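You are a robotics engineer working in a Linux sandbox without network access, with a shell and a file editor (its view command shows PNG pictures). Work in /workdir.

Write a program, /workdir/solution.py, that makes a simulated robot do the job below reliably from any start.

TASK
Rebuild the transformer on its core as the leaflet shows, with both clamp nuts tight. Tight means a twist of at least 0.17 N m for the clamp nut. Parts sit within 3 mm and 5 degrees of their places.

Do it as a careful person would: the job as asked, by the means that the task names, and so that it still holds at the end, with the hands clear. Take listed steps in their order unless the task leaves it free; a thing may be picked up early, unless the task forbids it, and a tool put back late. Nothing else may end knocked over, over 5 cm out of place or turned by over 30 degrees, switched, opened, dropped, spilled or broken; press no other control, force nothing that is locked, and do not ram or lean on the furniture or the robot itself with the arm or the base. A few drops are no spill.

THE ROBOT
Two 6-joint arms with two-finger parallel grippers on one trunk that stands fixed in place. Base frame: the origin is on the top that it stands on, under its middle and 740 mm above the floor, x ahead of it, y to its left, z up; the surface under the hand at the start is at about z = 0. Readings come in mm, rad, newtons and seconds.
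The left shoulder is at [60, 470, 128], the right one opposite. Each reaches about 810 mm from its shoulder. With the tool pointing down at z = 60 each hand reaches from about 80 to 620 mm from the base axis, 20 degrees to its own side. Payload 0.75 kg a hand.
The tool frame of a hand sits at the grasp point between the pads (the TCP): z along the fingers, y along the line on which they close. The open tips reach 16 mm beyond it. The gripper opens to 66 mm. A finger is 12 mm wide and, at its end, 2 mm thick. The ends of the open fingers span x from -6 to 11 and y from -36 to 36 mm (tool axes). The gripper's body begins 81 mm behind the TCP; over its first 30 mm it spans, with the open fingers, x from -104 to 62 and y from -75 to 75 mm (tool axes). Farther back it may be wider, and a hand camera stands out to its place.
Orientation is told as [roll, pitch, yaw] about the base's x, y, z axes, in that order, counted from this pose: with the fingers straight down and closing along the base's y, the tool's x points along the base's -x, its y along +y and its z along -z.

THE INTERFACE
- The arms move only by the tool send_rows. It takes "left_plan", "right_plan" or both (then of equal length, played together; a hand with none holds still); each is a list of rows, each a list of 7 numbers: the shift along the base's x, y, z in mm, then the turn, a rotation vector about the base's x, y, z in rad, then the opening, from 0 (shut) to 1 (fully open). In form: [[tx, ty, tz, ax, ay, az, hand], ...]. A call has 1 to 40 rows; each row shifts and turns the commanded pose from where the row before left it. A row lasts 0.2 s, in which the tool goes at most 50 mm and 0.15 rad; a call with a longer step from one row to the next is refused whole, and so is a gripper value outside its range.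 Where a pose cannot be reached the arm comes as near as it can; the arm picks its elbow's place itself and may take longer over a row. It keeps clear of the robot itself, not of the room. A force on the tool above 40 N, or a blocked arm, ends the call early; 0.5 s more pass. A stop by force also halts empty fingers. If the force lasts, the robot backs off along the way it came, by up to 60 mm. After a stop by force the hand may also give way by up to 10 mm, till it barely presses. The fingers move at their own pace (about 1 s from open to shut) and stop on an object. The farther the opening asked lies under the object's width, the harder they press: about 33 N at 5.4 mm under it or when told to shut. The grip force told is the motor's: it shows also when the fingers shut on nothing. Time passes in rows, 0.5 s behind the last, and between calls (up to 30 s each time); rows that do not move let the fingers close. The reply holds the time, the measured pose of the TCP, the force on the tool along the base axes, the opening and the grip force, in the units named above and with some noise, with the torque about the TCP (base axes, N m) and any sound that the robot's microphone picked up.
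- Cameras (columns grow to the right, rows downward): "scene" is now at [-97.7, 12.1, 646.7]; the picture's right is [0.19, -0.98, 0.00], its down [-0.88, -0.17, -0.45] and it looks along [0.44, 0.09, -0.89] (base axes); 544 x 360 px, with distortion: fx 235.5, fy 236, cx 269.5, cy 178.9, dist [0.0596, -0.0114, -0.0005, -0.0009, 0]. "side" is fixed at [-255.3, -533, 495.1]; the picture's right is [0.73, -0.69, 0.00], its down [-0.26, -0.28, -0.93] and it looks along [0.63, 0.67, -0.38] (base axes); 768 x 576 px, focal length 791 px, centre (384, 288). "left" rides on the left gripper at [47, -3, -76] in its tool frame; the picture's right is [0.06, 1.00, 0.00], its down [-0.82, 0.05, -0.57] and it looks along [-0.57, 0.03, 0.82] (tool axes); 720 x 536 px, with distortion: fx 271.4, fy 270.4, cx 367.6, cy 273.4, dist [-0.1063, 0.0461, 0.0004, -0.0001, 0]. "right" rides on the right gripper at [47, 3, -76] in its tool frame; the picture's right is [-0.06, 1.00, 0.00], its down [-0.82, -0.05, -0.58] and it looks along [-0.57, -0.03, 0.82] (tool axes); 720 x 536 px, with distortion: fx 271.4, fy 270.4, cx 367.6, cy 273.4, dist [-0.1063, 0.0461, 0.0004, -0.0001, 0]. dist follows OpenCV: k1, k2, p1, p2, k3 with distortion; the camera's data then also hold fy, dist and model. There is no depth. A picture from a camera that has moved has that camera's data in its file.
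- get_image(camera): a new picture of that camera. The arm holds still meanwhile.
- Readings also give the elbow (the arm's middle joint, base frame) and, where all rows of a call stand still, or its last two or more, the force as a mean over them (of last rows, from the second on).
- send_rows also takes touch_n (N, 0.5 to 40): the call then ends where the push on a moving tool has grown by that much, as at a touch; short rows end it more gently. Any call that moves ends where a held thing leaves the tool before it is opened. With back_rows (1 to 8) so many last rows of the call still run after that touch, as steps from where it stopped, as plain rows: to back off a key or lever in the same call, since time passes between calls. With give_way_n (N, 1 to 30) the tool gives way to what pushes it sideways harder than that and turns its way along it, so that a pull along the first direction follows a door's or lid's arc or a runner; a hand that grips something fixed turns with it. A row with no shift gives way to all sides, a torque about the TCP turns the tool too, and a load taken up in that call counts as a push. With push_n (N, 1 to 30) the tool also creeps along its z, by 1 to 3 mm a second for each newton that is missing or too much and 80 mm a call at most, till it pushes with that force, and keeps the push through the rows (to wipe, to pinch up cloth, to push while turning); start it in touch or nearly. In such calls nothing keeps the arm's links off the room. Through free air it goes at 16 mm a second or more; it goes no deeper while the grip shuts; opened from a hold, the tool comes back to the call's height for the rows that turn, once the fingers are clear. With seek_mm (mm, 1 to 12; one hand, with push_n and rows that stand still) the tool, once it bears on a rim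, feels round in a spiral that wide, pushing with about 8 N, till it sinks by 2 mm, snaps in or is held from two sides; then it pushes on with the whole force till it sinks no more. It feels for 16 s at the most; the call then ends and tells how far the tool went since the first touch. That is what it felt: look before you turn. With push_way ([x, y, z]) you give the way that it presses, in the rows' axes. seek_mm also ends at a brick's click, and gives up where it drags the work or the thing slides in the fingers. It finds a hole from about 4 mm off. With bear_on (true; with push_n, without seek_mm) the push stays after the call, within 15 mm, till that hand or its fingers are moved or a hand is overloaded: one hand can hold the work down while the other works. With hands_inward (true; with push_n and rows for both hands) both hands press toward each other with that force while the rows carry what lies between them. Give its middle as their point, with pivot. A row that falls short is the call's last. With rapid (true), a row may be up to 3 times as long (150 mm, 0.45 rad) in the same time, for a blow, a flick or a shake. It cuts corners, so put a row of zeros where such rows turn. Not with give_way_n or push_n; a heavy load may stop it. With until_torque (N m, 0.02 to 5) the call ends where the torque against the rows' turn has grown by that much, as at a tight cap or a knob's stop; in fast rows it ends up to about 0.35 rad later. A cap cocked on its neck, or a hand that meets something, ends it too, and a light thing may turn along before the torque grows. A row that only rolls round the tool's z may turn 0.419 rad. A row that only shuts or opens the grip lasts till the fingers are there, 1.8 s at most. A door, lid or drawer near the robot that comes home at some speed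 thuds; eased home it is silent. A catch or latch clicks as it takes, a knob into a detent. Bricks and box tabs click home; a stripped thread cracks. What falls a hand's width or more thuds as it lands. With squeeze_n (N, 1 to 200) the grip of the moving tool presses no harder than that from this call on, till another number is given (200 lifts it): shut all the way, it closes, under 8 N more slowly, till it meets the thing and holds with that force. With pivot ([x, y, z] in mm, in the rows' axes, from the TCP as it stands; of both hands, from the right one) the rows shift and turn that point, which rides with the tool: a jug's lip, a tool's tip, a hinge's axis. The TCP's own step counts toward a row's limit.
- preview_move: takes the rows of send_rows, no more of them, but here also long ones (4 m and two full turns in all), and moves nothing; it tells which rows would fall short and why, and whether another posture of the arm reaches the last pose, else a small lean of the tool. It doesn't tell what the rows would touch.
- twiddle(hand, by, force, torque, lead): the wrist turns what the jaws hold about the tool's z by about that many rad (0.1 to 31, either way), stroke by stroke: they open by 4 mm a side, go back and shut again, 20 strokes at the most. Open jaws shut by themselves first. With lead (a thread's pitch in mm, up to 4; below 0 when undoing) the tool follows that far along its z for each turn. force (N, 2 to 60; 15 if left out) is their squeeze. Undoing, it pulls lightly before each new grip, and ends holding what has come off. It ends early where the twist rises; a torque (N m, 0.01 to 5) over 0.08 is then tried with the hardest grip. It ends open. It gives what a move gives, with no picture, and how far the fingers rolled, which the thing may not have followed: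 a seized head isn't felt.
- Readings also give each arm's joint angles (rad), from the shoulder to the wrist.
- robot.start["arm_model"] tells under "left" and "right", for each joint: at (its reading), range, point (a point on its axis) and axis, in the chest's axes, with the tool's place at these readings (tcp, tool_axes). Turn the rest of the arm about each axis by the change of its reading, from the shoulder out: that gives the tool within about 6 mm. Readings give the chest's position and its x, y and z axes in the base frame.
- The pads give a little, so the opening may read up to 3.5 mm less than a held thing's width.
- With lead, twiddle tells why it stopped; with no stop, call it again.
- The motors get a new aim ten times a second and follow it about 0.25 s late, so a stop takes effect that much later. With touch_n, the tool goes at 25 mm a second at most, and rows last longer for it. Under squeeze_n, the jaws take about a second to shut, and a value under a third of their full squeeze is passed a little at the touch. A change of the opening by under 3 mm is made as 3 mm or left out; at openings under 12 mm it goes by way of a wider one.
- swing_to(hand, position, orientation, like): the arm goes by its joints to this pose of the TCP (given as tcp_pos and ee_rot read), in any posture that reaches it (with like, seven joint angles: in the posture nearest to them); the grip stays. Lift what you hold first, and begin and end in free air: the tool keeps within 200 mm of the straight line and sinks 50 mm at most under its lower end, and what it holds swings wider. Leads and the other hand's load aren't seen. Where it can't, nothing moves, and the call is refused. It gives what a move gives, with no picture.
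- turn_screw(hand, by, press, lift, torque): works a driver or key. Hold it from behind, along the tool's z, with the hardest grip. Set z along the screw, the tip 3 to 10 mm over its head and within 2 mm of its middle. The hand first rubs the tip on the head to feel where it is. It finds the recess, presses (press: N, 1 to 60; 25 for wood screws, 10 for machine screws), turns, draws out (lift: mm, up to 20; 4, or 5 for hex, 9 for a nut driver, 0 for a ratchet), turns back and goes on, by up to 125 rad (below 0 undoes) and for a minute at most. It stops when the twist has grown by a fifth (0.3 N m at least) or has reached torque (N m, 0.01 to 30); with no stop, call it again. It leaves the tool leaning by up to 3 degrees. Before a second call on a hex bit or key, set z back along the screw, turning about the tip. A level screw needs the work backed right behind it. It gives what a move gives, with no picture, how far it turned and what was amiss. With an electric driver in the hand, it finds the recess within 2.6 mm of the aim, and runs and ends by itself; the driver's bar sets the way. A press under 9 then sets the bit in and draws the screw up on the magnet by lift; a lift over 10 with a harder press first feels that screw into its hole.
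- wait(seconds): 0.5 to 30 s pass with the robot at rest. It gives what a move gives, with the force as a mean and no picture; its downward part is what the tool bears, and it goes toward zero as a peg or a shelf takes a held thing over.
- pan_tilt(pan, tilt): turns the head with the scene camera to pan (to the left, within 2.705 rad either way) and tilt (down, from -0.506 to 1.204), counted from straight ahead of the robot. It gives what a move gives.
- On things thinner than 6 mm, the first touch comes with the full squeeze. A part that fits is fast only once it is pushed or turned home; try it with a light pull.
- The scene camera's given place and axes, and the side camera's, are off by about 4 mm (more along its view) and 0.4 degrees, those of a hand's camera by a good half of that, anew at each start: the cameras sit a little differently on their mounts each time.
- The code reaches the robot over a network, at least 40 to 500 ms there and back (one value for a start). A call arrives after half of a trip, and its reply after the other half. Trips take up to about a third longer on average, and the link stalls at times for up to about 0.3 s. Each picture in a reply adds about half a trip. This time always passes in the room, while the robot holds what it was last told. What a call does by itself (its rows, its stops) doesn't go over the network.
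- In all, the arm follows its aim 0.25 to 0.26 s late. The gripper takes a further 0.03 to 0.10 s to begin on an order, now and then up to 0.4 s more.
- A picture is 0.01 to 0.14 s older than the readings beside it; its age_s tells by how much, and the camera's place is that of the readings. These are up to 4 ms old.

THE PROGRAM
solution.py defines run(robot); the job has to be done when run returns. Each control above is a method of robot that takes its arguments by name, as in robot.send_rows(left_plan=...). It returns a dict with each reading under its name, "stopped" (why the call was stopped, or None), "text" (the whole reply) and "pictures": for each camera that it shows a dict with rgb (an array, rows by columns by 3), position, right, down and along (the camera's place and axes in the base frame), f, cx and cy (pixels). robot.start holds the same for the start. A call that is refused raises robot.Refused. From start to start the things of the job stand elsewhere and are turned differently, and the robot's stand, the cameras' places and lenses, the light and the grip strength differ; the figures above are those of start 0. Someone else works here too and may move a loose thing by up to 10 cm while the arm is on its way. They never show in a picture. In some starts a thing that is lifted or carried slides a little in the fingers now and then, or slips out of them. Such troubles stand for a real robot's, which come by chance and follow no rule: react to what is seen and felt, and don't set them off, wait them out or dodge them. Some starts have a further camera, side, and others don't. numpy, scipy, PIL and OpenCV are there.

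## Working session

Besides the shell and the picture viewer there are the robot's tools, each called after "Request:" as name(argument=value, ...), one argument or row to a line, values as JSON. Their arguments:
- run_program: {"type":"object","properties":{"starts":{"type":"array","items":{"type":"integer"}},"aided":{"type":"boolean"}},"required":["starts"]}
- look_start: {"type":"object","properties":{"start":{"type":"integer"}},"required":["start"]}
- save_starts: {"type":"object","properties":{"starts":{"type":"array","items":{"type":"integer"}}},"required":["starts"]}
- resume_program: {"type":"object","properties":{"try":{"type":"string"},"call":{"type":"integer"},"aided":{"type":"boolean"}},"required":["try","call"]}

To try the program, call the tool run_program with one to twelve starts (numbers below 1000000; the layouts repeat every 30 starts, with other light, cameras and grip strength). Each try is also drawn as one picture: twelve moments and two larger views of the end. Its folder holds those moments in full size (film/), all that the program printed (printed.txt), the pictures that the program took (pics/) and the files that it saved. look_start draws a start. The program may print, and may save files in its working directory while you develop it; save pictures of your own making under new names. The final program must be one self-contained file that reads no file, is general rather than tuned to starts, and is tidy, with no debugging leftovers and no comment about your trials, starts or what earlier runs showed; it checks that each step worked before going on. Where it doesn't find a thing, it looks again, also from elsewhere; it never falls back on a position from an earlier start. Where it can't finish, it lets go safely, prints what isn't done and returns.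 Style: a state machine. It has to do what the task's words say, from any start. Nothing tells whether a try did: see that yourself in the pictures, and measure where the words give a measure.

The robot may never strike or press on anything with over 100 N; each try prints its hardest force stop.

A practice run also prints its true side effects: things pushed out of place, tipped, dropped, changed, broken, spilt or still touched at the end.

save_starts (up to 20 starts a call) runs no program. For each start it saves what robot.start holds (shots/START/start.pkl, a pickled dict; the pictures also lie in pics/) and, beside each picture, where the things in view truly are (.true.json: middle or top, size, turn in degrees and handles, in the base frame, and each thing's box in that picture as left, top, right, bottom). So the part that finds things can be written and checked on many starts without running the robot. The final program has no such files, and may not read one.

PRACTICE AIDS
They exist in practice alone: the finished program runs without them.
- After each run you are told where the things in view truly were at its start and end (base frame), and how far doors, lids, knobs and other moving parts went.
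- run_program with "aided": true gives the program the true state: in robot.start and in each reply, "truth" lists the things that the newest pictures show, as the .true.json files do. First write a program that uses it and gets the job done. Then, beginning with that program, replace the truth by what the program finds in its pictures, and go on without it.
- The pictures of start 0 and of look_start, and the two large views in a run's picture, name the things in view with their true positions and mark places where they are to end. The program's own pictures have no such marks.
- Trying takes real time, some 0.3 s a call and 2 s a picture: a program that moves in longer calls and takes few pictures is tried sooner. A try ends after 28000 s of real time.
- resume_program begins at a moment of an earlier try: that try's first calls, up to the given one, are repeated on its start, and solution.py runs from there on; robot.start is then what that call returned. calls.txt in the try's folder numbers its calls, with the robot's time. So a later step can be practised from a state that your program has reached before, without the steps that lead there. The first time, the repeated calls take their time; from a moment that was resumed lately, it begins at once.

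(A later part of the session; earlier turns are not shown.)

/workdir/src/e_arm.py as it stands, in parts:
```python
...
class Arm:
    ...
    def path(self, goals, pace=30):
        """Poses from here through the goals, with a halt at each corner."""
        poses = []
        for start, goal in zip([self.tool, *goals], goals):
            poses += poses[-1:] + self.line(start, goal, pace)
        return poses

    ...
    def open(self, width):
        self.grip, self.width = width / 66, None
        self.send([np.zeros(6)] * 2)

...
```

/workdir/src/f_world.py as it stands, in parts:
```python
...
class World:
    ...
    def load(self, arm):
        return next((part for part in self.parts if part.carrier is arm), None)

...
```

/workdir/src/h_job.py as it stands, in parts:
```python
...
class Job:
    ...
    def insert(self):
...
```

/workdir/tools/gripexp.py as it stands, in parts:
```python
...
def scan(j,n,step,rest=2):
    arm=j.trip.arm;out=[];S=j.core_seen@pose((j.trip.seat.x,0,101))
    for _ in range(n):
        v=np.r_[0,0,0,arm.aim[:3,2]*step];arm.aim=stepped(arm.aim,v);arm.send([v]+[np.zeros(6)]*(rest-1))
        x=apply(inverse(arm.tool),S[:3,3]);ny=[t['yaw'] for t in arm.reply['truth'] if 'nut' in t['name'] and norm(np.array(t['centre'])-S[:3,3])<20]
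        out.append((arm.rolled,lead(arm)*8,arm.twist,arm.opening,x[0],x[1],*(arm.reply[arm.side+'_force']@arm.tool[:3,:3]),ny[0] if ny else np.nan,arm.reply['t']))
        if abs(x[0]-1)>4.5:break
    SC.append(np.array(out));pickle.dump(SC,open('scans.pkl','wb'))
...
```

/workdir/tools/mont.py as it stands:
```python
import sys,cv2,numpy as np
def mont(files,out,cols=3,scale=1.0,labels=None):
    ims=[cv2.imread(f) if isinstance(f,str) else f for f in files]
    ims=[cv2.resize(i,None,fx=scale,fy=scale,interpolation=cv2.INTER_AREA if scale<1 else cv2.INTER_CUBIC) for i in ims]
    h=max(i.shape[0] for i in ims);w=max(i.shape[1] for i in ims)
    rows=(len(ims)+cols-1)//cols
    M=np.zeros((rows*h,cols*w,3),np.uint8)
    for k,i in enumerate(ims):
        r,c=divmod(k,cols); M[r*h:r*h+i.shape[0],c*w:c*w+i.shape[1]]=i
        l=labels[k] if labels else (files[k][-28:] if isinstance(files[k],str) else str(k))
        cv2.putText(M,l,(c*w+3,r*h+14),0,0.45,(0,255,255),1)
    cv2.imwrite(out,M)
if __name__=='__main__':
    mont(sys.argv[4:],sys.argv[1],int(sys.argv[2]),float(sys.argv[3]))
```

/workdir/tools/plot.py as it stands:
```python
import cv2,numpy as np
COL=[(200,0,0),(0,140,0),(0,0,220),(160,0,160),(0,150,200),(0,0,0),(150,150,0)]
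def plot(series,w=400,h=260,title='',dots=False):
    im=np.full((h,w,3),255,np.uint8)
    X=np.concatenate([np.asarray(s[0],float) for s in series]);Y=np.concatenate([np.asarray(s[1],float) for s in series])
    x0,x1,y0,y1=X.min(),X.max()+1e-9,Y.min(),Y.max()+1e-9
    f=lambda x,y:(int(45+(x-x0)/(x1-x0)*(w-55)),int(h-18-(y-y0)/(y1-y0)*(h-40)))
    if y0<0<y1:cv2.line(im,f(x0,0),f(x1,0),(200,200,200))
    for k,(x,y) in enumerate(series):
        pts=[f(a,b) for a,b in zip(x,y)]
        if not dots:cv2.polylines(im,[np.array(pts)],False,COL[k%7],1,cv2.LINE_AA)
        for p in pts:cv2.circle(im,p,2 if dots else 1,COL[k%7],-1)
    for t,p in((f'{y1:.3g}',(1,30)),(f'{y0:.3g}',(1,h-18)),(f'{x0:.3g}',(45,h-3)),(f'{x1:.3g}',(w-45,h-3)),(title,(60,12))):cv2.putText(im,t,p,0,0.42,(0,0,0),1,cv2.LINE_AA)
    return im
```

```bash
cd /workdir && cat src/e_arm.py src/g_plan.py
```

```text
class Trouble(Exception):
    """A step didn't work."""


class Belief:
    """A Kalman filter over the arms' calibration errors and the places of the things on the table."""

    def __init__(self):
        self.mean, self.covariance = np.zeros(0), np.zeros((0, 0))

    def add(self, values, sigmas):
        index = np.arange(len(values)) + len(self.mean)
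        self.mean = np.pad(self.mean, (0, len(values)))
        self.covariance = np.pad(self.covariance, (0, len(values)))
        self.reset(index, values, sigmas)
        return index

    def reset(self, index, values, sigmas):
        self.mean[index] = values
        self.covariance[index] = self.covariance[:, index] = 0
        self.covariance[index, index] = np.square(sigmas)

    def derive(self, index, values, sigmas, source, slopes):
        """Start variables afresh whose errors also follow, by these slopes, those of the source variables."""
        self.reset(index, values, sigmas)
        shared = slopes @ self.covariance[source]
        self.covariance[index] += shared
        self.covariance[:, index] += shared.T
        self.covariance[np.ix_(index, index)] += shared[:, source] @ slopes.T

    def spread(self, index, twists, noise):
        """Six twists that span what the given variables and the noise leave open."""
        S = twists.T @ self.covariance[np.ix_(index, index)] @ twists + noise.T @ noise
        return np.linalg.cholesky(S).T

    def update(self, index, twists, free, fit):
        """Take in a Fit that was made along the twists of spread."""
        gain = self.covariance[:, index] @ twists @ np.linalg.inv(free)
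        change = gain @ fit.amounts
        self.mean += change
        self.covariance -= gain @ (np.eye(6) - np.linalg.inv(fit.information)) @ gain.T
        self.covariance += np.diag((0.03 * change) ** 2)


JOINT_ERRORS = np.array([25, 12, 20, 45, 35, 30]) / 1000
MOUNT_ERRORS = (2.2, 2.2, 3.0, 0.25, 0.25, 0.25)
PICTURE_NOISE = (0.4, 0.4, 0.4, 0.12, 0.12, 0.12)
READING_WEIGHTS = 1 / np.array([0.08] * 3 + [0.0006] * 9)
ROW_TURN = 0.13
TRIM_LIMIT = np.array([20, 50, 60, 25, 45, 40]) / 1000
EASY_STRETCH, FULL_STRETCH = 555, 597       # from the shoulder to the wrist
FINE_JOINTS = [0, 1, 4]                     # waist, shoulder and wrist pitch


class Arm:
    """One arm with its camera. Poses are true ones: the calibration errors are taken out."""

    def __init__(self, robot, side, belief):
        start = robot.start
        self.robot, self.side, self.belief = robot, side, belief
        self.chain = Chain(start["arm_model"][side], np.array(start["chest position"]))
        self.index = belief.add(np.zeros(12), [*JOINT_ERRORS, *np.ones(6)])
        self.way = np.zeros(6)              # the way each joint last turned, against its friction
        self.free_trim = np.zeros(6)        # the trim with nothing in the hand
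        self.grip = 1.0
        self.width = None                   # of the thing that it holds
        self.calibrated = False
        self.read(start)
        self.aim = pose(self.chain.forward(self.q + self.lag(self.q))[:3, 3], DOWN)
        self.given_mount = inverse(self.chain.forward(self.q)) @ View(start["pictures"][side]).camera

    def read(self, reply):
        """Blend the coarse joint angles with the finer reading of the tool's pose."""
        get = lambda name: np.array(reply[f"{self.side}_{name}"], float)
        q = np.delete(get("joint angles"), 2)
        told = pose(get("tcp_pos"), Rotation.from_euler("xyz", get("ee_rot")).as_matrix() @ DOWN)
        rows = np.vstack([self.chain.jacobian(q), np.eye(6)]) * READING_WEIGHTS[:, None]
        error = np.r_[difference(told, self.chain.forward(q)), np.zeros(6)] * READING_WEIGHTS
        self.q = q + np.linalg.lstsq(rows, error, rcond=None)[0]
        self.opening, self.reply = float(get("opening")), reply
        self.push, self.twist = get("force")[2], -get("wrist_torque") @ told[:3, 2]

    @property
    def offsets(self):
        return self.belief.mean[self.index[:6]]

    @property
    def tool(self):
        return self.chain.forward(self.q + self.offsets)

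    @property
    def mount(self):
        return self.given_mount @ screw(self.belief.mean[self.index[6:]] @ freedoms(np.eye(4), MOUNT_ERRORS))

    @property
    def camera(self):
        return self.tool @ self.mount

    def joints_for(self, T):
        return self.chain.solve(T) - self.offsets

    @property
    def camera_twists(self):
        """How each calibration error moves the camera."""
        return np.vstack([self.chain.twists(self.q + self.offsets), freedoms(self.camera, MOUNT_ERRORS)])

    def stretch(self, T):
        return norm(self.chain.wrist(T) - self.chain.shoulder)

    def strain(self, T):
        """Zero for an easy pose, one at the end of the arm's reach, infinite if it can't be taken."""
        stretch = self.stretch(T)
        if stretch > FULL_STRETCH:
            return math.inf
        q = self.joints_for(T)
        if (q < self.chain.range[:, 0] + 0.15).any() or (q > self.chain.range[:, 1] - 0.15).any():
            return math.inf
        return (max(0, stretch - EASY_STRETCH) / (FULL_STRETCH - EASY_STRETCH)) ** 2 + 0.01 * q[5] ** 2

    def within_reach(self, T):
        """The pose, leaned outward about the TCP as far as the length of the arm asks for."""
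        axis = unit(np.cross(T[:3, 3] - self.chain.shoulder, UP))
        while self.stretch(T) > FULL_STRETCH and lean_of(T) < 1.2:
            T = pose(T[:3, 3], rotation(0.02 * axis) @ T[:3, :3])
        return T

    def view(self):
        view = View(self.robot.get_image(camera=self.side)["pictures"][self.side])
        view.camera = self.camera
        return view

    def lag(self, q):
        """How far each joint's aim has to lead it, against gravity and friction."""
        reach = norm((self.chain.wrist(self.chain.forward(q)) - self.chain.shoulder)[:2])
        sag = np.array([0, 3.3 - reach / 26, -3 - reach / 37, 0, 0, 0])
        friction = np.array([1.5, reach / 40, 6, 1.5, 2.5, 1.5])
        return (sag + self.way * friction) / 1000

    @property
    def trim(self):
        """How much more the aim leads the joints now than lag expects."""
        return np.clip(self.chain.solve(self.aim) - self.q - self.lag(self.q), -TRIM_LIMIT, TRIM_LIMIT)

    def send(self, rows, **options):
        """Run rows. Gives True if the stop that the options ask for ended them."""
        for k in range(0, len(rows), 40):
            plan = [[*map(float, row), self.grip] for row in rows[k:k + 40]]
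            self.read(self.robot.send_rows(**{f"{self.side}_plan": plan}, **options))
            stopped = self.reply["stopped"] or ""
            if stopped or "out of reach" in self.reply["text"]:
                self.way[:] = 0
                self.aim = self.chain.forward(self.q + self.lag(self.q))
            if self.width and ("left the tool" in stopped or self.opening < self.width - 4.5):
                raise Trouble("the part slipped out of the fingers")
            if "grew" in stopped:
                return True
            if stopped:
                raise Trouble(f"the {self.side} hand met something")
        return False

    def follow(self, path, **options):
        """Go through joint postures, taking up each joint's play where it turns back."""
        trim, rows = self.trim, []
        for last, q in zip([self.q, *path], path):
            self.way = np.where(abs(q - last) > 0.001, np.sign(q - last), self.way)
            aim = self.chain.forward(q + self.lag(q) + trim)
            step = difference(aim, self.aim)
            count = math.ceil(max(norm(step[:3]) / 49, norm(step[3:]) / 0.149, 1))
            rows += [step / count] * count
            self.aim = aim
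        return self.send(rows + [np.zeros(6)], **options)

    def line(self, start, goal, pace):
        """Poses along a straight line; the wrist rolls within its range."""
        ends = []
        for T in (start, goal):
            lean = np.cross(-UP, T[:3, 2])
            lean = unit(lean) * math.asin(min(1.0, norm(lean)))
            yaw = yaw_of(rotation(-lean) @ T[:3, :3] @ DOWN)
            x, y, _ = self.chain.wrist(T) - self.chain.shoulder
            ends.append(np.r_[T[:3, 3], lean[:2], math.atan2(y, x) + wrap(yaw - math.atan2(y, x))])
        a, b = ends
        count = math.ceil(max(norm(b[:3] - a[:3]) / pace, norm(b[3:] - a[3:]) / ROW_TURN, 1))
        return [self.within_reach(tool_pose(p[:3], p[5], p[3:5])) for p in np.linspace(a, b, count + 1)[1:]]

    def path(self, goals, pace=30):
        """Poses from here through the goals, with a halt at each corner."""
        poses = []
        for start, goal in zip([self.tool, *goals], goals):
            poses += poses[-1:] + self.line(start, goal, pace)
        return poses

    def move(self, *goals, pace=30, **options):
        return self.follow([self.joints_for(T) for T in self.path(goals, pace)], **options)

    def relax(self):
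        """Stop pressing on anything."""
        self.way[:] = 0
        aim = self.chain.forward(self.q + self.lag(self.q) + self.free_trim)
        step, self.aim = difference(aim, self.aim), aim
        count = math.ceil(max(norm(step[:3]) / 20, norm(step[3:]) / 0.1, 1))
        self.send([step / count] * count + [np.zeros(6)])

    @property
    def rolled(self):
        """The angle of the wrist's last joint, counted about the tool's z."""
        return self.q[5] * np.sign(self.chain.axes[5] @ self.chain.tool[:3, 2])

    def roll(self, angle, pace=0.4, **options):
        count = math.ceil(abs(angle) / pace)
        step = np.r_[0, 0, 0, self.aim[:3, 2] * angle / count]
        self.aim = stepped(self.aim, step * count)
        return self.send([step] * count + [np.zeros(6)] * 2, **options)

    def nudge(self, goal, point, tolerance, height_tolerance=1.2, tries=14):
        """Bring a point in the tool's frame to its goal, with one joint for each direction."""
        for attempt in range(tries):
            here = apply(self.tool, point)
            twists = self.chain.twists(self.q + self.offsets)[FINE_JOINTS]
            J = (twists[:, :3] + np.cross(twists[:, 3:], here)).T
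            turns = np.linalg.solve(J, apply(goal, point) - here)
            across, down, outward = turns * norm(J, axis=0)
            slack = tolerance * (1 + attempt / tries)
            wanted = np.array([abs(across) > slack, abs(down) > height_tolerance, abs(outward) > slack])
            if not wanted.any():
                return True
            q = self.q.copy()
            q[FINE_JOINTS] += turns * wanted * (0.8, 0.6, 0.8)
            self.follow([q])
        return False

    def dip(self, depth):
        """Lower the tool by the shoulder alone, which leaves it in line; gives how far it sank."""
        before = self.tool[2, 3]
        step = np.eye(6)[1] * depth / norm((self.tool[:3, 3] - self.chain.shoulder)[:2])
        self.follow([self.q + step * share for share in (0.5, 1)])
        return before - self.tool[2, 3]

    def sink(self, remaining):
        """Lower the hand in small steps till nothing remains or it rests on something."""
        backlog = 0.0
        while remaining() > 0 and backlog < (4 if self.push > 5 else 8):
            backlog = max(0.0, backlog + 2.2 - 1.15 * self.dip(2.2))

    def open(self, width):
        self.grip, self.width = width / 66, None
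        self.send([np.zeros(6)] * 2)

    def close(self, width):
        """Shut the fingers on a thing of this width."""
        self.grip, self.free_trim = 0.0, self.trim
        self.send([np.zeros(6)] * 2)
        if not -3.5 < self.opening - width < 2:
            raise Trouble(f"the fingers shut to {self.opening:.1f} mm, not to {width} mm")
        self.width = width


# ---------------------------------------------------------------- planning

# A part's place on the core: x along the core, z of its underside, and the z at which it begins to go on.
Seat = namedtuple("Seat", "kind x z entry")
SEATS = (Seat("bare winding", 0, 22.7, 70.7), Seat("shunt", -24, 41.7, 70.7), Seat("shunt", 24, 41.7, 70.7),
         Seat("taped winding", 0, 50.7, 70.7), Seat("yoke", 0, 70.7, 70.7), Seat("clamp bar", 0, 86.7, STUD_TOP),
         Seat("nut", -STUD_X, 96.7, STUD_TOP), Seat("nut", STUD_X, 96.7, STUD_TOP))

# Where the fingers can take each kind: x, y, height of their tips, yaw, width, cost.
# A part is fitted with a hold that costs nothing; the others only serve to bring it nearer.
QUARTER = math.pi / 2
WINDING_HOLDS = [(0, 0, 6, 0, 58, 0), (0, 23, 6, 0, 12, 1), (0, -23, 6, 0, 12, 1),
                 (24, 0, 6, QUARTER, 14, 1), (-24, 0, 6, QUARTER, 14, 1)]
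HOLDS = {
    "core": [(0, 0, 28, 0, 32, 0)],
    "bare winding": WINDING_HOLDS,
    "taped winding": WINDING_HOLDS,
    "yoke": [(0, 0, 4, 0, 32, 0), (14, 0, 4, 0, 32, 2), (-14, 0, 4, 0, 32, 2)],
    "clamp bar": [(0, 0, 2.5, 0, 24, 0), (18, 0, 2.5, 0, 24, 2), (-18, 0, 2.5, 0, 24, 2)],
    "shunt": [(0, 0, 2.5, 0, 40, 0), (0, 0, 2.5, QUARTER, 14, 0.1)],
    "nut": [(0, 0, 3, yaw, 23.6, 0) for yaw in np.arange(6) * math.pi / 6],
}
PAD = np.array([0, 0, 13.0])                # the middle of the pads in the tool's frame
TIP = 17.7
EASY_RADIUS, WORST_RADIUS = 528, 545        # from a shoulder to where a part is fitted
RELAY_COST = 2.5

Grasp = namedtuple("Grasp", "pose width opening cost fitting")
# One trip of a part: to its seat (target in the core's frame), or, with no seat, to a target on the table.
Trip = namedtuple("Trip", "cost arm thing grasp target seat")


@lru_cache(maxsize=None)
def grasps(kind):
    """Tool poses in a thing's frame, upright and leaned about the line on which the fingers close."""
    found = []
    for x, y, tip, yaw, width, cost in HOLDS[kind]:
        for half in (0, math.pi):
            for lean in (0, 12, -12, 24, -24, 36, -36, 46, -46):
                contact = tool_pose((x, y, tip + TIP - PAD[2] + abs(lean) / 15), yaw + half)
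                G = contact @ pose(axes=rotation((0, rad(lean), 0))) @ pose(-PAD)
                opening = min(66, round(width) + (14 if width < 20 else 18))
                found.append(Grasp(G, width, opening, cost + (lean / 22) ** 2, cost == 0 and lean == 0))
    return sorted(found, key=lambda grasp: grasp.cost)


def effort(arm, T, opening, cloud, rise=12, margin=10):
    """What it costs to work at a tool pose, coming from above; infinite if the hand can't get there."""
    strain = arm.strain(shifted(T, rise * UP))
    if strain == math.inf:
        return strain
    gap = min(hand_shape(opening).clearance(arm.within_reach(shifted(T, z * UP)), cloud) for z in (0, 35, 70, 110))
    return math.inf if gap < 1.5 else strain + 4 * max(0, 1 - gap / margin) ** 2


def cheapest(options):
    """The option whose first entry is lowest, or None if there is no finite one."""
    return min((option for option in options if option[0] < math.inf), key=lambda option: option[0], default=None)


class Planner:
    """Chooses arms, grasps and the places where one arm leaves a part for the other."""

    def __init__(self, world):
        self.world = world

    def takes(self, thing, T, cloud, arms=None, choice=None):
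        """(cost, arm, grasp) for each way to take a thing that lies at this pose, cheapest first."""
        ways = []
        for arm in arms or self.world.arms:
            for grasp in choice or grasps(thing.kind):
                if sum(cost < grasp.cost for cost, way, _ in ways if way is arm) >= 4:
                    break
                ways.append((grasp.cost + effort(arm, T @ grasp.pose, grasp.opening, cloud), arm, grasp))
        return sorted((way for way in ways if way[0] < math.inf), key=lambda way: way[0])

    def fitting(self, arm, G, opening, seat, cloud):
        """(cost, pose on the core) for the best way round to seat a part that is held with the tool at G."""
        yaws = np.arange(8) * math.pi / 4 if seat.kind == "nut" else (0, math.pi)
        targets = [flat_pose(seat.x, 0, yaw, seat.z) for yaw in yaws]
        return cheapest((3 * effort(arm, self.world.core.pose @ target @ G, opening, cloud,
                                    seat.entry - seat.z + 10, 3), target) for target in targets)

    def next_trip(self, seat):
        """The trip that brings a part straight to this seat, or else nearer to the arm that can seat it."""
        world, trips = self.world, []
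        parts = [part for part in world.parts if part.kind == seat.kind and part.found and not part.seat]
        upright = [grasp for grasp in grasps(seat.kind) if grasp.fitting]
        cloud = world.obstacles()
        fits = [(self.fitting(arm, upright[0].pose, upright[0].opening, seat, cloud), arm) for arm in world.arms]
        fits = {arm: fit[0] for fit, arm in fits if fit}
        for part in parts if fits else ():
            for cost, arm, grasp in self.takes(part, part.pose, world.obstacles([part]), list(fits), upright):
                trips.append(Trip(cost + fits[arm], arm, part, grasp, None, seat))
        builder = min(fits, key=fits.get, default=None)
        if builder and all(trip.cost > RELAY_COST + fits[builder] for trip in trips):
            relays = (self.relay(part, builder) for part in parts)
            trips += [trip._replace(cost=trip.cost + RELAY_COST + fits[builder]) for trip in relays if trip]
        return cheapest(trips)

    def nut_trip(self):
        """The trip to a nut that is on its stud but not yet tight."""
        upright = [grasp for grasp in grasps("nut") if grasp.fitting]
        nuts = [part for part in self.world.parts if part.kind == "nut"]
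        nuts = [nut for nut in nuts if nut.tight < 2 and nut.tight == min(n.tight for n in nuts) and nut is not getattr(self,'last',None)]
        return cheapest(Trip(cost, arm, nut, grasp, flat_pose(nut.seat.x, 0, 0, nut.seat.z), nut.seat) for nut in nuts
                        for cost, arm, grasp in self.takes(nut, nut.pose, self.world.obstacles([nut]), None, upright))

    def relay(self, part, taker, reserved=()):
        """A trip to a free place on the table where the taker can pick the part up for fitting."""
        cloud = np.vstack([self.world.obstacles([part]), *reserved])
        takes = self.takes(part, part.pose, self.world.obstacles([part]))
        upright = [grasp for grasp in grasps(part.kind) if grasp.fitting]
        spots = GRID[::8, 8:-80:8].reshape(-1, 2)
        room = cKDTree(cloud[:, :2]).query(spots)[0] - abs(part.shape.corners()[:, 1]).max()
        far = lambda arm: np.maximum(norm(spots - arm.chain.shoulder[:2], axis=1) - 500, 0) / 40
        best = None
        for cost, arm, grasp in takes[:4]:
            rank = far(arm) ** 2 + far(taker) ** 2 + (np.maximum(70 - room, 0) / 25) ** 2
            rank += norm(spots - part.pose[:2, 3], axis=1) / 1000 + 100 * (spots[:, 0] < 70)
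            for k in np.argsort(rank)[:40]:
                if best and best.cost < cost + 0.3 * rank[k] + 0.3:
                    break
                for yaw in np.arange(12) * math.pi / 6:
                    T = flat_pose(*spots[k], yaw)
                    total = cost + 0.3 * rank[k] + effort(arm, T @ grasp.pose, grasp.opening, cloud, margin=20)
                    if total < math.inf and part.shape.clearance(T, cloud) > 14:
                        total += min(effort(taker, T @ g.pose, g.opening, cloud, margin=20) for g in upright[:4])
                        best = cheapest([Trip(total, arm, part, grasp, T, None), *([best] if best else [])])
        return best

    def radius(self, poses):
        """For poses of the core, how far the worst of its middle and its studs is from the nearer shoulder."""
        points = np.array([apply(T, [(x, 0, 0) for x in (-STUD_X, 0, STUD_X)])[:, :2] for T in poses])
        return np.min([norm(points - arm.chain.shoulder[:2], axis=2) for arm in self.world.arms], 0).max(1)

    def core_trip(self):
        """The trip that slides a core which stands too far off within reach, or first clears its way."""
        world, core = self.world, self.world.core
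        start = core.pose
        steps = np.stack(np.meshgrid(np.arange(-160, 21, 8), np.arange(-96, 97, 8), (0, 0.2, -0.2, 0.4, -0.4)), -1)
        steps = steps.reshape(-1, 3)
        moved = lambda step: stepped(start, np.array([*step[:2], 0, 0, 0, step[2]]))
        radius = self.radius([moved(step) for step in steps])
        rank = (norm(steps[:, :2], axis=1) / 45) ** 2 + 2 * abs(steps[:, 2])
        rank += (np.maximum(radius - EASY_RADIUS, 0) / 8) ** 2 + 100 * (radius > WORST_RADIUS - 8)
        cloud = world.obstacles([core])
        takes = self.takes(core, start, cloud)
        best = None
        for k in np.argsort(rank)[:150]:
            if best and best[0] < rank[k]:
                break
            stations = [moved(steps[k] * share) for share in (0.4, 0.7, 1.15)]
            swept = np.vstack([apply(T, core.shape.cloud) for T in stations])
            blocking = [part for part in world.parts if part.found and part.shape.clearance(part.pose, swept) < 8]
            if min(world.leaflet.shape.clearance(world.leaflet.pose, swept), 
                   world.stand.clearance(np.eye(4), swept)) < 8:
                continue
            for cost, arm, grasp in takes[:4]:
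                cost += effort(arm, moved(steps[k]) @ grasp.pose, grasp.opening, cloud) + rank[k] + 4 * len(blocking)
                trip = Trip(cost, arm, core, grasp, moved(steps[k]), None)
                best = cheapest([(cost, trip, blocking, swept), *([best] if best else [])])
        if best is None:
            return None
        _, trip, blocking, swept = best
        return self.relay(blocking[0], trip.arm, [swept]) if blocking else trip
```

```bash
cd /workdir && cat src/f_world.py src/c_zfind.py tools/hook.py tools/lib.py
```

```text
# ---------------------------------------------------------------- what is known of the table

PARTS = ("bare winding", "taped winding", "yoke", "clamp bar", "shunt", "shunt", "nut", "nut")
HEAD_ERRORS = (4, 4, 6, 0.4, 0.4, 0.4)
GOOD_FIT = {"core": 0.45, "bare winding": 0.4, "taped winding": 0.4, "yoke": 0.36, "clamp bar": 0.42,
            "shunt": 0.33, "nut": 0.3}


class Thing:
    """A thing lies on the table, or it rides on a carrier: a hand or the core."""

    def __init__(self, kind, belief):
        self.kind, self.shape, self.belief = kind, SHAPES[kind], belief
        self.index = belief.add(np.zeros(3), np.ones(3))
        self.found = False
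        self.inspected = False              # seen from close by where it lies now
        self.carrier, self.riding = None, None
        self.seat = None
        self.tight = False

    @property
    def pose(self):
        if self.carrier is None:
            return flat_pose(*self.belief.mean[self.index])
        return (self.carrier.tool if isinstance(self.carrier, Arm) else self.carrier.pose) @ self.riding

    def lay(self, place, sigmas, source, twists, ray=UP):
        """It lies at this place, as told by a camera or a hand whose errors move it by these twists."""
        shifts = twists[:, :3] + np.cross(twists[:, 3:], (*place[:2], 0))
        shifts -= np.outer(shifts[:, 2], ray / ray[2])
        self.belief.derive(self.index, place, sigmas, source, np.c_[shifts[:, :2], twists[:, 5]].T)
        self.found, self.inspected, self.carrier = True, False, None


class World:
    """The arms and the things, kept up to date from the pictures."""

    def __init__(self, robot):
        self.robot, self.belief = robot, Belief()
        self.arms = [Arm(robot, side, self.belief) for side in ("left", "right")]
        self.head = self.belief.add(np.zeros(6), np.ones(6))
        self.stand = stand_shape([arm.chain.shoulder for arm in self.arms])
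        self.leaflet, self.core, *self.parts = (Thing(kind, self.belief) for kind in ("leaflet", "core", *PARTS))
        for arm in self.arms:
            view = View(robot.start["pictures"][arm.side])
            self.sight_fingers(arm, view)

    def bodies(self, without=()):
        things = (self.leaflet, self.core, *self.parts)
        return [(thing.shape, thing.pose) for thing in things if thing.found and thing not in without]

    def obstacles(self, without=()):
        return np.vstack([self.stand.cloud, *(apply(T, shape.cloud) for shape, T in self.bodies(without))])

    def loose(self):
        return [thing for thing in (self.core, *self.parts) if thing.carrier is None]

    def missing(self):
        return [thing for thing in self.loose() if not thing.found]

    def load(self, arm):
        return next((part for part in self.parts if part.carrier is arm), None)

    def survey_from_head(self):
        view = View(self.robot.get_image(camera="scene")["pictures"]["scene"])
        twists = freedoms(view.camera, HEAD_ERRORS)
        view.camera = screw(self.belief.mean[self.head] @ twists) @ view.camera
        T = find_leaflet(view)
        self.leaflet.lay((*T[:2, 3], yaw_of(T)), (4, 4, 0.02), self.head, twists, T[:3, 3] - view.camera[:3, 3])
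        sought = [thing for thing in self.loose() if thing is not self.core or not thing.found]
        self.survey(view, sought, self.head, twists, [])

    def survey_from_hand(self, arm):
        self.survey(arm.view(), self.missing(), arm.index, arm.camera_twists, [(finger_shape(arm.opening), arm.tool)])

    def survey(self, view, sought, source, twists, hands):
        """Look for things over the whole view; those still near their known places are left as they are."""
        bodies = [(self.stand, np.eye(4)), *hands, *self.bodies(sought)]
        places = Survey(view, bodies).find([thing.kind for thing in sought])
        gap = lambda thing, place: norm(thing.pose[:2, 3] - place[1:3]) if thing.found else 500
        pairs = [(thing, place) for thing in sought for place in places if place[0] == thing.kind]
        while pairs:
            thing, place = min(pairs, key=lambda pair: gap(*pair))
            pairs = [pair for pair in pairs if pair[0] is not thing and pair[1] is not place]
            if gap(thing, place) > 12:
                thing.lay(place[1:4], (3, 3, 0.08), source, twists, (*place[1:3], 0) - view.camera[:3, 3])

    def sight_fingers(self, arm, view):
        """The fingers in the hand's own picture tell how its camera is mounted."""
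        view.camera = arm.camera
        index, twists = arm.index[6:], -arm.camera_twists[6:]
        free = self.belief.spread(index, twists, freedoms(view.camera, (0.3, 0.3, 0.3, 0.05, 0.05, 0.05)))
        fit = search(view, finger_edges(), arm.tool, free)
        if fit.score > 0.6:
            self.belief.update(index, twists, free, fit)

    def screens(self, arm, without):
        """The bodies that may hide a thing from a hand's camera."""
        near = [(shape, T) for shape, T in self.bodies(without) if norm(T[:2, 3] - arm.tool[:2, 3]) < 300]
        return [(finger_shape(arm.opening), arm.tool), *near]

    def sight(self, arm, view, thing):
        """Fit a thing that stands on the table. Gives its pose as this arm has it here, or None."""
        T = thing.pose
        index = np.r_[arm.index, thing.index]
        twists = np.vstack([-arm.camera_twists, freedoms(pose(T[:3, 3]), (1, 1, 0, 0, 0, math.degrees(1)))])
        free = self.belief.spread(index, twists, freedoms(view.camera, PICTURE_NOISE))
        riders = [part for part in self.parts if part.carrier is thing]
        screens, attached = self.screens(arm, [thing, *riders]), [(part.shape, part.riding) for part in riders]
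        fit = search(view, thing.shape, T, free, screens, attached)
        if "winding" in thing.kind and not thing.inspected:
            turned = search(view, thing.shape, T @ flat_pose(0, 0, math.pi / 2), free, screens)
            if turned.score > fit.score:
                fit = turned
                self.belief.mean[thing.index[2]] += math.pi / 2
        if fit.score < GOOD_FIT[thing.kind] or fit.count < 25:
            return None
        seen = inverse(view.camera) @ fit.pose
        self.belief.update(index, twists, free, fit)
        view.camera = arm.camera
        return view.camera @ seen

    def sight_near(self, arm, view, part, T, sigmas):
        """Fit a part that is off the table near this pose. Gives its pose, or None."""
        fit = search(view, part.shape, T, freedoms(T, sigmas), self.screens(arm, [part]))
        return fit.pose if fit.score > GOOD_FIT[part.kind] and fit.count > 15 else None


# ---------------------------------------------------------------- finding things on the table

CELL = 2.5
GRID = np.stack(np.meshgrid(np.arange(-30, 720, CELL), np.arange(-480, 480, CELL)), -1)
HEIGHTS = {"core": 6, "bare winding": 19, "taped winding": 19, "yoke": 16, "clamp bar": 10, "shunt": 9, "nut": 14}


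def fill_hull(image, points):
    cv2.fillConvexPoly(image, cv2.convexHull(np.int32(np.rint(points * 16))), 1, shift=4)


class Survey:
    """What a view shows of the table, redrawn from straight above at any height."""

    def __init__(self, view, bodies):
        self.view, self.bodies = view, list(bodies)
        self.layers = {}
        logs, seen = self.layer(0), self.seen(0)
        self.table = np.median(logs[seen], axis=0) if seen.any() else np.zeros(2)
        level = np.uint8(np.clip(np.where(seen, logs[..., 0], self.table[0]) * 40, 0, 255))
        self.brightness = cv2.GaussianBlur(cv2.medianBlur(level, 101) / 40, (0, 0), 3)

    def pixels(self, z):
        return self.view.project(np.dstack([GRID, np.full(GRID.shape[:2], z)]))

    def layer(self, z):
        if z not in self.layers:
            pixels = self.pixels(z)
            self.layers[z] = np.log(self.view.colours(pixels) + 8) @ CHANNELS.T, self.view.inside(pixels)
        return self.layers[z][0]

    def seen(self, z):
        """Where the layer at this height is in the picture and not hidden by a known body."""
        eye = self.view.camera[:3, 3]
        hidden = np.zeros(GRID.shape[:2], np.uint8)
        for shape, T in self.bodies:
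            for _, _, corners in shape.solids:
                sight = apply(T, corners) - eye
                shadow = eye + sight * (z - eye[2]) / np.minimum(sight[:, 2:], -10)
                fill_hull(hidden, (shadow[:, :2] - GRID[0, 0]) / CELL)
        return self.layers[z][1] & (cv2.dilate(hidden, np.ones((5, 5))) == 0)

    def evidence(self, kind):
        """How much each cell looks like this kind's footprint, both at its foot and at its top."""
        maps = []
        for z in (0, HEIGHTS[kind]):
            logs = self.layer(z)
            darker, redder = self.brightness - logs[..., 0], logs[..., 1] - self.table[1]
            maps.append({"bare winding": redder - 0.15, "taped winding": -redder - 0.3,
                         "clamp bar": np.minimum(np.hypot(darker, 1.5 * redder), 0.3),
                         "core": np.minimum(darker, 0.45) - 0.15}.get(kind, darker))
        seen = np.float32(self.seen(0) & self.seen(HEIGHTS[kind]))
        return np.float32(np.maximum(np.minimum(*maps), 0)) * seen, seen

    def match(self, kind):
        """For each cell, the best correlation with the footprint over all turns, and that turn."""
        evidence, seen = self.evidence(kind)
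        half = int(norm(SHAPES[kind].corners()[:, :2], axis=1).max() / CELL) + 6
        yaws = np.linspace(0, math.pi, 1 if kind == "nut" else max(16, half), endpoint=False)
        scores = []
        for yaw in yaws:
            fine = np.zeros((4 * (2 * half + 1),) * 2, np.float32)
            for _, _, corners in SHAPES[kind].solids:
                fill_hull(fine, (apply(flat_pose(0, 0, yaw), corners)[:, :2] / CELL + half) * 4 + 1.5)
            footprint = cv2.resize(fine, None, fx=0.25, fy=0.25, interpolation=cv2.INTER_AREA)
            window = np.float32(cv2.GaussianBlur(footprint, (0, 0), 2) > 0.03)
            footprint = cv2.GaussianBlur(footprint, (0, 0), 0.8) * window
            total = lambda image, kernel: cv2.filter2D(image, -1, kernel, borderType=cv2.BORDER_CONSTANT)
            count = total(seen, window) + 1
            e, f = total(evidence, window) / count, total(seen, footprint) / count
            ee, ff = total(evidence ** 2, window) / count, total(seen, footprint ** 2) / count
            correlation = (total(evidence, footprint) / count - e * f) / np.sqrt(
                (abs(ee - e * e) + 0.03 ** 2) * (abs(ff - f * f) + 0.002))
            scores.append(correlation * np.sqrt(abs(f) * count / footprint.sum()))
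        return np.max(scores, 0), yaws[np.argmax(scores, 0)]

    def find(self, kinds):
        """Places (kind, x, y, yaw, score) for the listed kinds: the large ones first, each hiding its cells."""
        found = []
        for group in (("bare winding", "taped winding"), ("core",), ("yoke", "clamp bar"), ("shunt", "nut")):
            wanted = [kind for kind in kinds if kind in group]
            matches = {kind: self.match(kind) for kind in set(wanted)}
            while wanted:
                kind = max(wanted, key=lambda k: matches[k][0].max())
                wanted.remove(kind)
                score, yaw = matches[kind]
                cell = np.unravel_index(score.argmax(), score.shape)
                if score[cell] < 0.6:
                    continue
                found.append((kind, *GRID[cell], yaw[cell], score[cell]))
                T = flat_pose(*found[-1][1:4])
                self.bodies.append((SHAPES[kind], T))
                size = abs(SHAPES[kind].corners()[:, :2]).max(0) + 12
                taken = (abs((GRID - T[:2, 3]) @ T[:2, :2]) < size).all(-1)
                for score, _ in matches.values():
                    score[taken] = 0
        return found


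def find_leaflet(view):
    """The leaflet's pose: along its edges the paper is less red than what lies round it."""
    redness = np.log(view.rgb + 8) @ CHANNELS[1]
    paper = np.clip(np.median(redness) - redness, -0.05, 0.12)
    edge = [(y, 0, 0, 1) for y in np.linspace(-195, 195, 20)]
    edge += [(side * 210, h, -side, 0) for side in (1, -1) for h in np.linspace(20, 170, 10)]
    edge = np.array(edge)
    best = np.array([520.0, 0, 0])
    for step, counts in ((16, (15, 20, 4)), (6, (3, 3, 3)), (3, (2, 2, 2))):
        axes = [np.arange(-n, n + 1) * s for n, s in zip(counts, (step, step, step / 200))]
        places = best + np.stack(np.meshgrid(*axes), -1).reshape(-1, 3)
        turn, scores = np.exp(1j * places[:, 2:]), 0
        for inward in (1, -1):
            y, h = (edge[:, :2] + inward * (step + 3) * edge[:, 2:]).T
            level = (0.454 * h + 1j * y) * turn + places[:, :1] + 1j * places[:, 1:2]
            pixels = view.project(np.dstack([level.real, level.imag, 0.891 * h + 0 * level.real]))
            u, r = np.clip(np.rint(pixels), 0, view.size - 1).astype(int).transpose(2, 0, 1)
            scores = scores + inward * paper[r, u].mean(1)
        best = places[scores.argmax()]
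    return flat_pose(*best)


"""Development wrapper: logs, overlays and checkpoints round the job."""
import lib,time
from lib import *
np.set_printoptions(suppress=True,linewidth=200,precision=2)
K=np.array([1,1,1,57.3,57.3,57.3])
G=dict(n=0,robot=None,job=None,t0=time.time())
NAME={id(s):k for k,s in SHAPES.items()}
_search=lib.search
def search(view,shape,T,free,others=(),attached=(),**k):
    f=_search(view,shape,T,free,others,attached,**k);G['n']+=1
    name=NAME.get(id(shape)) or [k for k,s in SHAPES.items() if s.edges.shape==shape.edges.shape and s.solids[0][1]==shape.solids[0][1]+0] or 'fingers'
    if not isinstance(name,str):name=name[0]
    cv2.imwrite('v%03d_%s.jpg'%(G['n'],name.replace(' ','')),draw(view,[f]))
    pickle.dump((G['n'],G['robot'].n,name,view.camera,T,free,[(NAME.get(id(s),s),P) for s,P in others],[(NAME.get(id(s),s),P) for s,P in attached],f.pose,f.score),G['fits']);G['fits'].flush()
    print('    v%03d c%d %s s%.2f n%d chi%.0f'%(G['n'],G['robot'].n,name,f.score,f.count,f.amounts@f.amounts),(difference(f.pose,T)*K).round(1))
    return f
lib.search=search
def wrapm(cls,name,after):
    fn=getattr(cls,name)
    def w(self,*a,**k):
        n=G['robot'].n;r=fn(self,*a,**k);after(self,r,G['robot'].n-n,*a,**k);return r
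    setattr(cls,name,w)
F=lambda a:np.round(a.reply[a.side+'_force']).astype(int)
wrapm(Arm,'move',lambda a,r,n,*g,**k:print('    move',g[-1][:3,3].round().astype(int),'err',(difference(g[-1],a.tool)*K).round(1),'F',F(a),[e for e in extra(a.reply) if 'so far' not in e] or ''))
wrapm(Arm,'nudge',lambda a,r,n,g,p,*x,**k:print('    nudge',r,n,'calls',(apply(g,p)-apply(a.tool,p)).round(2),(difference(g,a.tool)*K)[3:].round(1)))
def tr(a):
    t=a.reply.get('truth') or []
    return ' '.join('%s %d/%d/%d'%(x['name'][-3:],x['centre'][2],x['yaw'],x['tilt']) for x in t if x['name'][-3:] in('nut','ore','bar') and x['centre'][2]>20)
wrapm(Job,'regrip',lambda j,r,n,a,nut:print('    nut on core',j.on_core(nut)[:3,3].round(2)))
def off(a):
    j=G['job'];p=j.world.load(a)
    return (difference(j.on_core(p),j.trip.target)*K).round(1) if p and j.trip.seat and j.trip.target is not None else a.tool[:3,3].round(1)
wrapm(Arm,'dip',lambda a,r,n,d:print('    dip %.1f'%r,off(a),'F',F(a)))
wrapm(Arm,'roll',lambda a,r,n,*x,**k:print('    roll',np.round(x,2),'STOP' if r else '','at %.2f'%a.rolled,a.tool[:3,3].round(1),'F',F(a),'tw %.2f lead %.3f'%(a.twist,abs(a.chain.solve(a.aim)[5]-a.q[5])),tr(a),'op',a.opening,[e for e in extra(a.reply) if 'so far' not in e and 'stopped in' not in e] or ''))
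wrapm(Arm,'close',lambda a,r,n,w:print('    closed',a.opening,a.reply[a.side+'_finger_force']))
wrapm(Job,'look_at_work',lambda j,r,n,a:print('    part vs seat',off(a)))
def attach(job,robot):
    job.world.robot=robot
    for a in job.world.arms:a.robot=robot
def drive(robot,resume=None,until=None,patch=None):
    robot=G['robot']=Log(robot);G['fits']=open('fits.pkl','wb')
    if resume:
        job,robot.n=pickle.load(open('/workdir/runs/%s.pkl'%resume,'rb'));attach(job,robot)
        for t in (job.world.leaflet,job.world.core,*job.world.parts):t.shape=SHAPES[t.kind];t.__dict__.setdefault('tight',False)
        for a in job.world.arms:a.read(robot.start);a.__dict__.setdefault('free_trim',np.zeros(6))
    else: job=Job(robot)
    G['job']=job
    if patch:patch(job)
    while job.state is not State.END and not (until and until(job)):
        t=job.trip
        if job.state.name not in('PLAN','SURVEY'):
            attach(job,None)
            for x in (job.world.leaflet,job.world.core,*job.world.parts):x.shape=None
            st=job.world.stand;pickle.dump((job,robot.n),open('ck%d_%s.pkl'%(robot.n,job.state.name),'wb'));attach(job,robot)
            for x in (job.world.leaflet,job.world.core,*job.world.parts):x.shape=SHAPES[x.kind]
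        print('==',job.state.name,'call',robot.n,'%.0fs'%(time.time()-G['t0']),(t.arm.side,t.thing.kind,t.thing.pose[:2,3].round(),'lean %.0f'%np.degrees(lean_of(t.grasp.pose)),'seat' if t.seat else t.target[:2,3].round(),'%.1f'%t.cost) if job.state.name=='TAKE' else '')
        job.advance()
    return job
import glob,sys
sys.path.insert(0,'/workdir/tools')
from common import *
from dev import *
from mont import mont
for _f in sorted(glob.glob('/workdir/src/*.py')):
    exec(compile(open(_f).read(),_f,'exec'))
def draw(view,fits,scale=1,box=None,g=0.6):
    im=gain(view.rgb,g)
    if box is None: box=(0,0,*view.size)
    if box=='auto':
        px=np.vstack([(f.outline if hasattr(f,'outline') else f).pixels for f in fits]); lo=np.maximum(px.min(0)-15,0).astype(int);hi=np.minimum(px.max(0)+15,view.size).astype(int);box=(*lo,*(hi-lo))
    x,y,w,h=box
    if scale>20: scale=scale/max(w,h)
    im=cv2.resize(im[y:y+h,x:x+w],None,fx=scale,fy=scale,interpolation=cv2.INTER_CUBIC)
    for f in fits:
        if hasattr(f,'outline'):
            if not f.count: continue
            px=view.project(apply(f.pose,f.outline.local));sup=f.support if len(f.support)==len(px) else np.zeros(len(px))
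        else: px=f.pixels;sup=np.ones(len(px))
        for p,s in zip(px,sup):
            q=(p-[x,y]+0.5)*scale-0.5
            cv2.circle(im,(int(round(q[0]*4)),int(round(q[1]*4))),3,(0,255,0) if s>0.4 else (0,0,255),-1,cv2.LINE_AA,2)
    return im
def tpose(t): return flat_pose(t['centre'][0],t['centre'][1],rad(t['yaw']),t['foot_top_z'][0])
def rpose(r,h): return pose(r[h+'_tcp_pos'],rmat(r[h+'_ee_rot']))
KIND={'transformer core':'core','bare winding':'bare winding','taped winding':'taped winding','iron yoke':'yoke','clamp bar':'clamp bar','small iron shunt':'shunt','clamp nut':'nut','leaflet':'leaflet'}
def fits(run):
    """Replays the searches of a run: yields (n, name, view, T, free, others, attached, pose, score)."""
    L=readlog('runs/'+run);f=open('runs/'+run+'/fits.pkl','rb');calls=[x for x in L if x[0] not in('start','note')];off=None
    sh=lambda l:[(SHAPES[s] if isinstance(s,str) else s,P) for s,P in l]
    while True:
        try:n,c,name,cam,T,free,o,a,P,sc=pickle.load(f)
        except EOFError:return
        if name=='fingers':off=0;continue
        if off is None: off=c-1-[i for i,x in enumerate(calls) if x[0]=='get_image' and x[1]['camera']!='scene'][0]
        k,kw,r=calls[c-1-off];v=View(r['pictures'][kw['camera']]);v.camera=cam;v.reply=r
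        yield n,name,v,T,free,sh(o),sh(a),P,sc
```

```bash
cd /workdir && cat > tools/t40.py <<'E'
import sys; sys.path.insert(0,'/workdir/tools')
from lib import *
from plot import *
import pickle
S=pickle.load(open('runs/025_start23/scans.pkl','rb'))
ims=[]
for s in S:
    x=s[:,0] if np.ptp(s[:,0])>0.1 else s[:,10]
    ims+= [plot([(x,s[:,1]-s[0,1]),(x,s[:,2])],title='lead, twist'),plot([(x,s[:,3])],title='opening'),plot([(x,s[:,4]),(x,s[:,5])],title='x,y'),plot([(x,s[:,9])],title='nut yaw')]
rows=[np.hstack(ims[i:i+4]) for i in range(0,len(ims),4)]
cv2.imwrite('view/scan.png',np.vstack(rows))
E
python tools/t40.py; cat runs/025_start23/printed.txt | cut -c1-250 | tail -20
```

```text
== TIGHTEN call 609 1s 
dx 1.0 tip 3.3 at -2.0 | x 1.1 y -0.0 tip 2.8 tilt [-0.7  0.7] op 23.1 23.1 T [-0.04 -0.02] tw 0.02 x_end 1.1 F [ 1. -1.  1.] [' 104/-5/0 ', ' 104/-63/0']
dx 1.0 tip 8.0 at -0.7 | x 2.3 y -0.2 tip 8.3 tilt [-0.2  0. ] op 23.3 23.3 T [0.02 0.04] tw 0.01 x_end 2.3 F [-8. -7. -0.] [' 104/-5/0 ', ' 104/-63/0']
dx 1.0 tip 5.0 at 0.7 | x 0.7 y 0.1 tip 5.8 tilt [ 0.2 -0.8] op 23.1 23.1 T [-0.01  0.01] tw -0.00 x_end 0.7 F [-1.  0.  1.] [' 104/-5/0 ', ' 104/-63/0']
dx 1.0 tip 3.3 at -2.0 | x 1.2 y -0.3 tip 2.9 tilt [-0.1  1.2] op 23.1 23.1 T [0.07 0.16] tw 0.05 x_end 1.1 F [-3.  9. -2.] [' 104/-6/0 ', ' 104/-63/0']
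```

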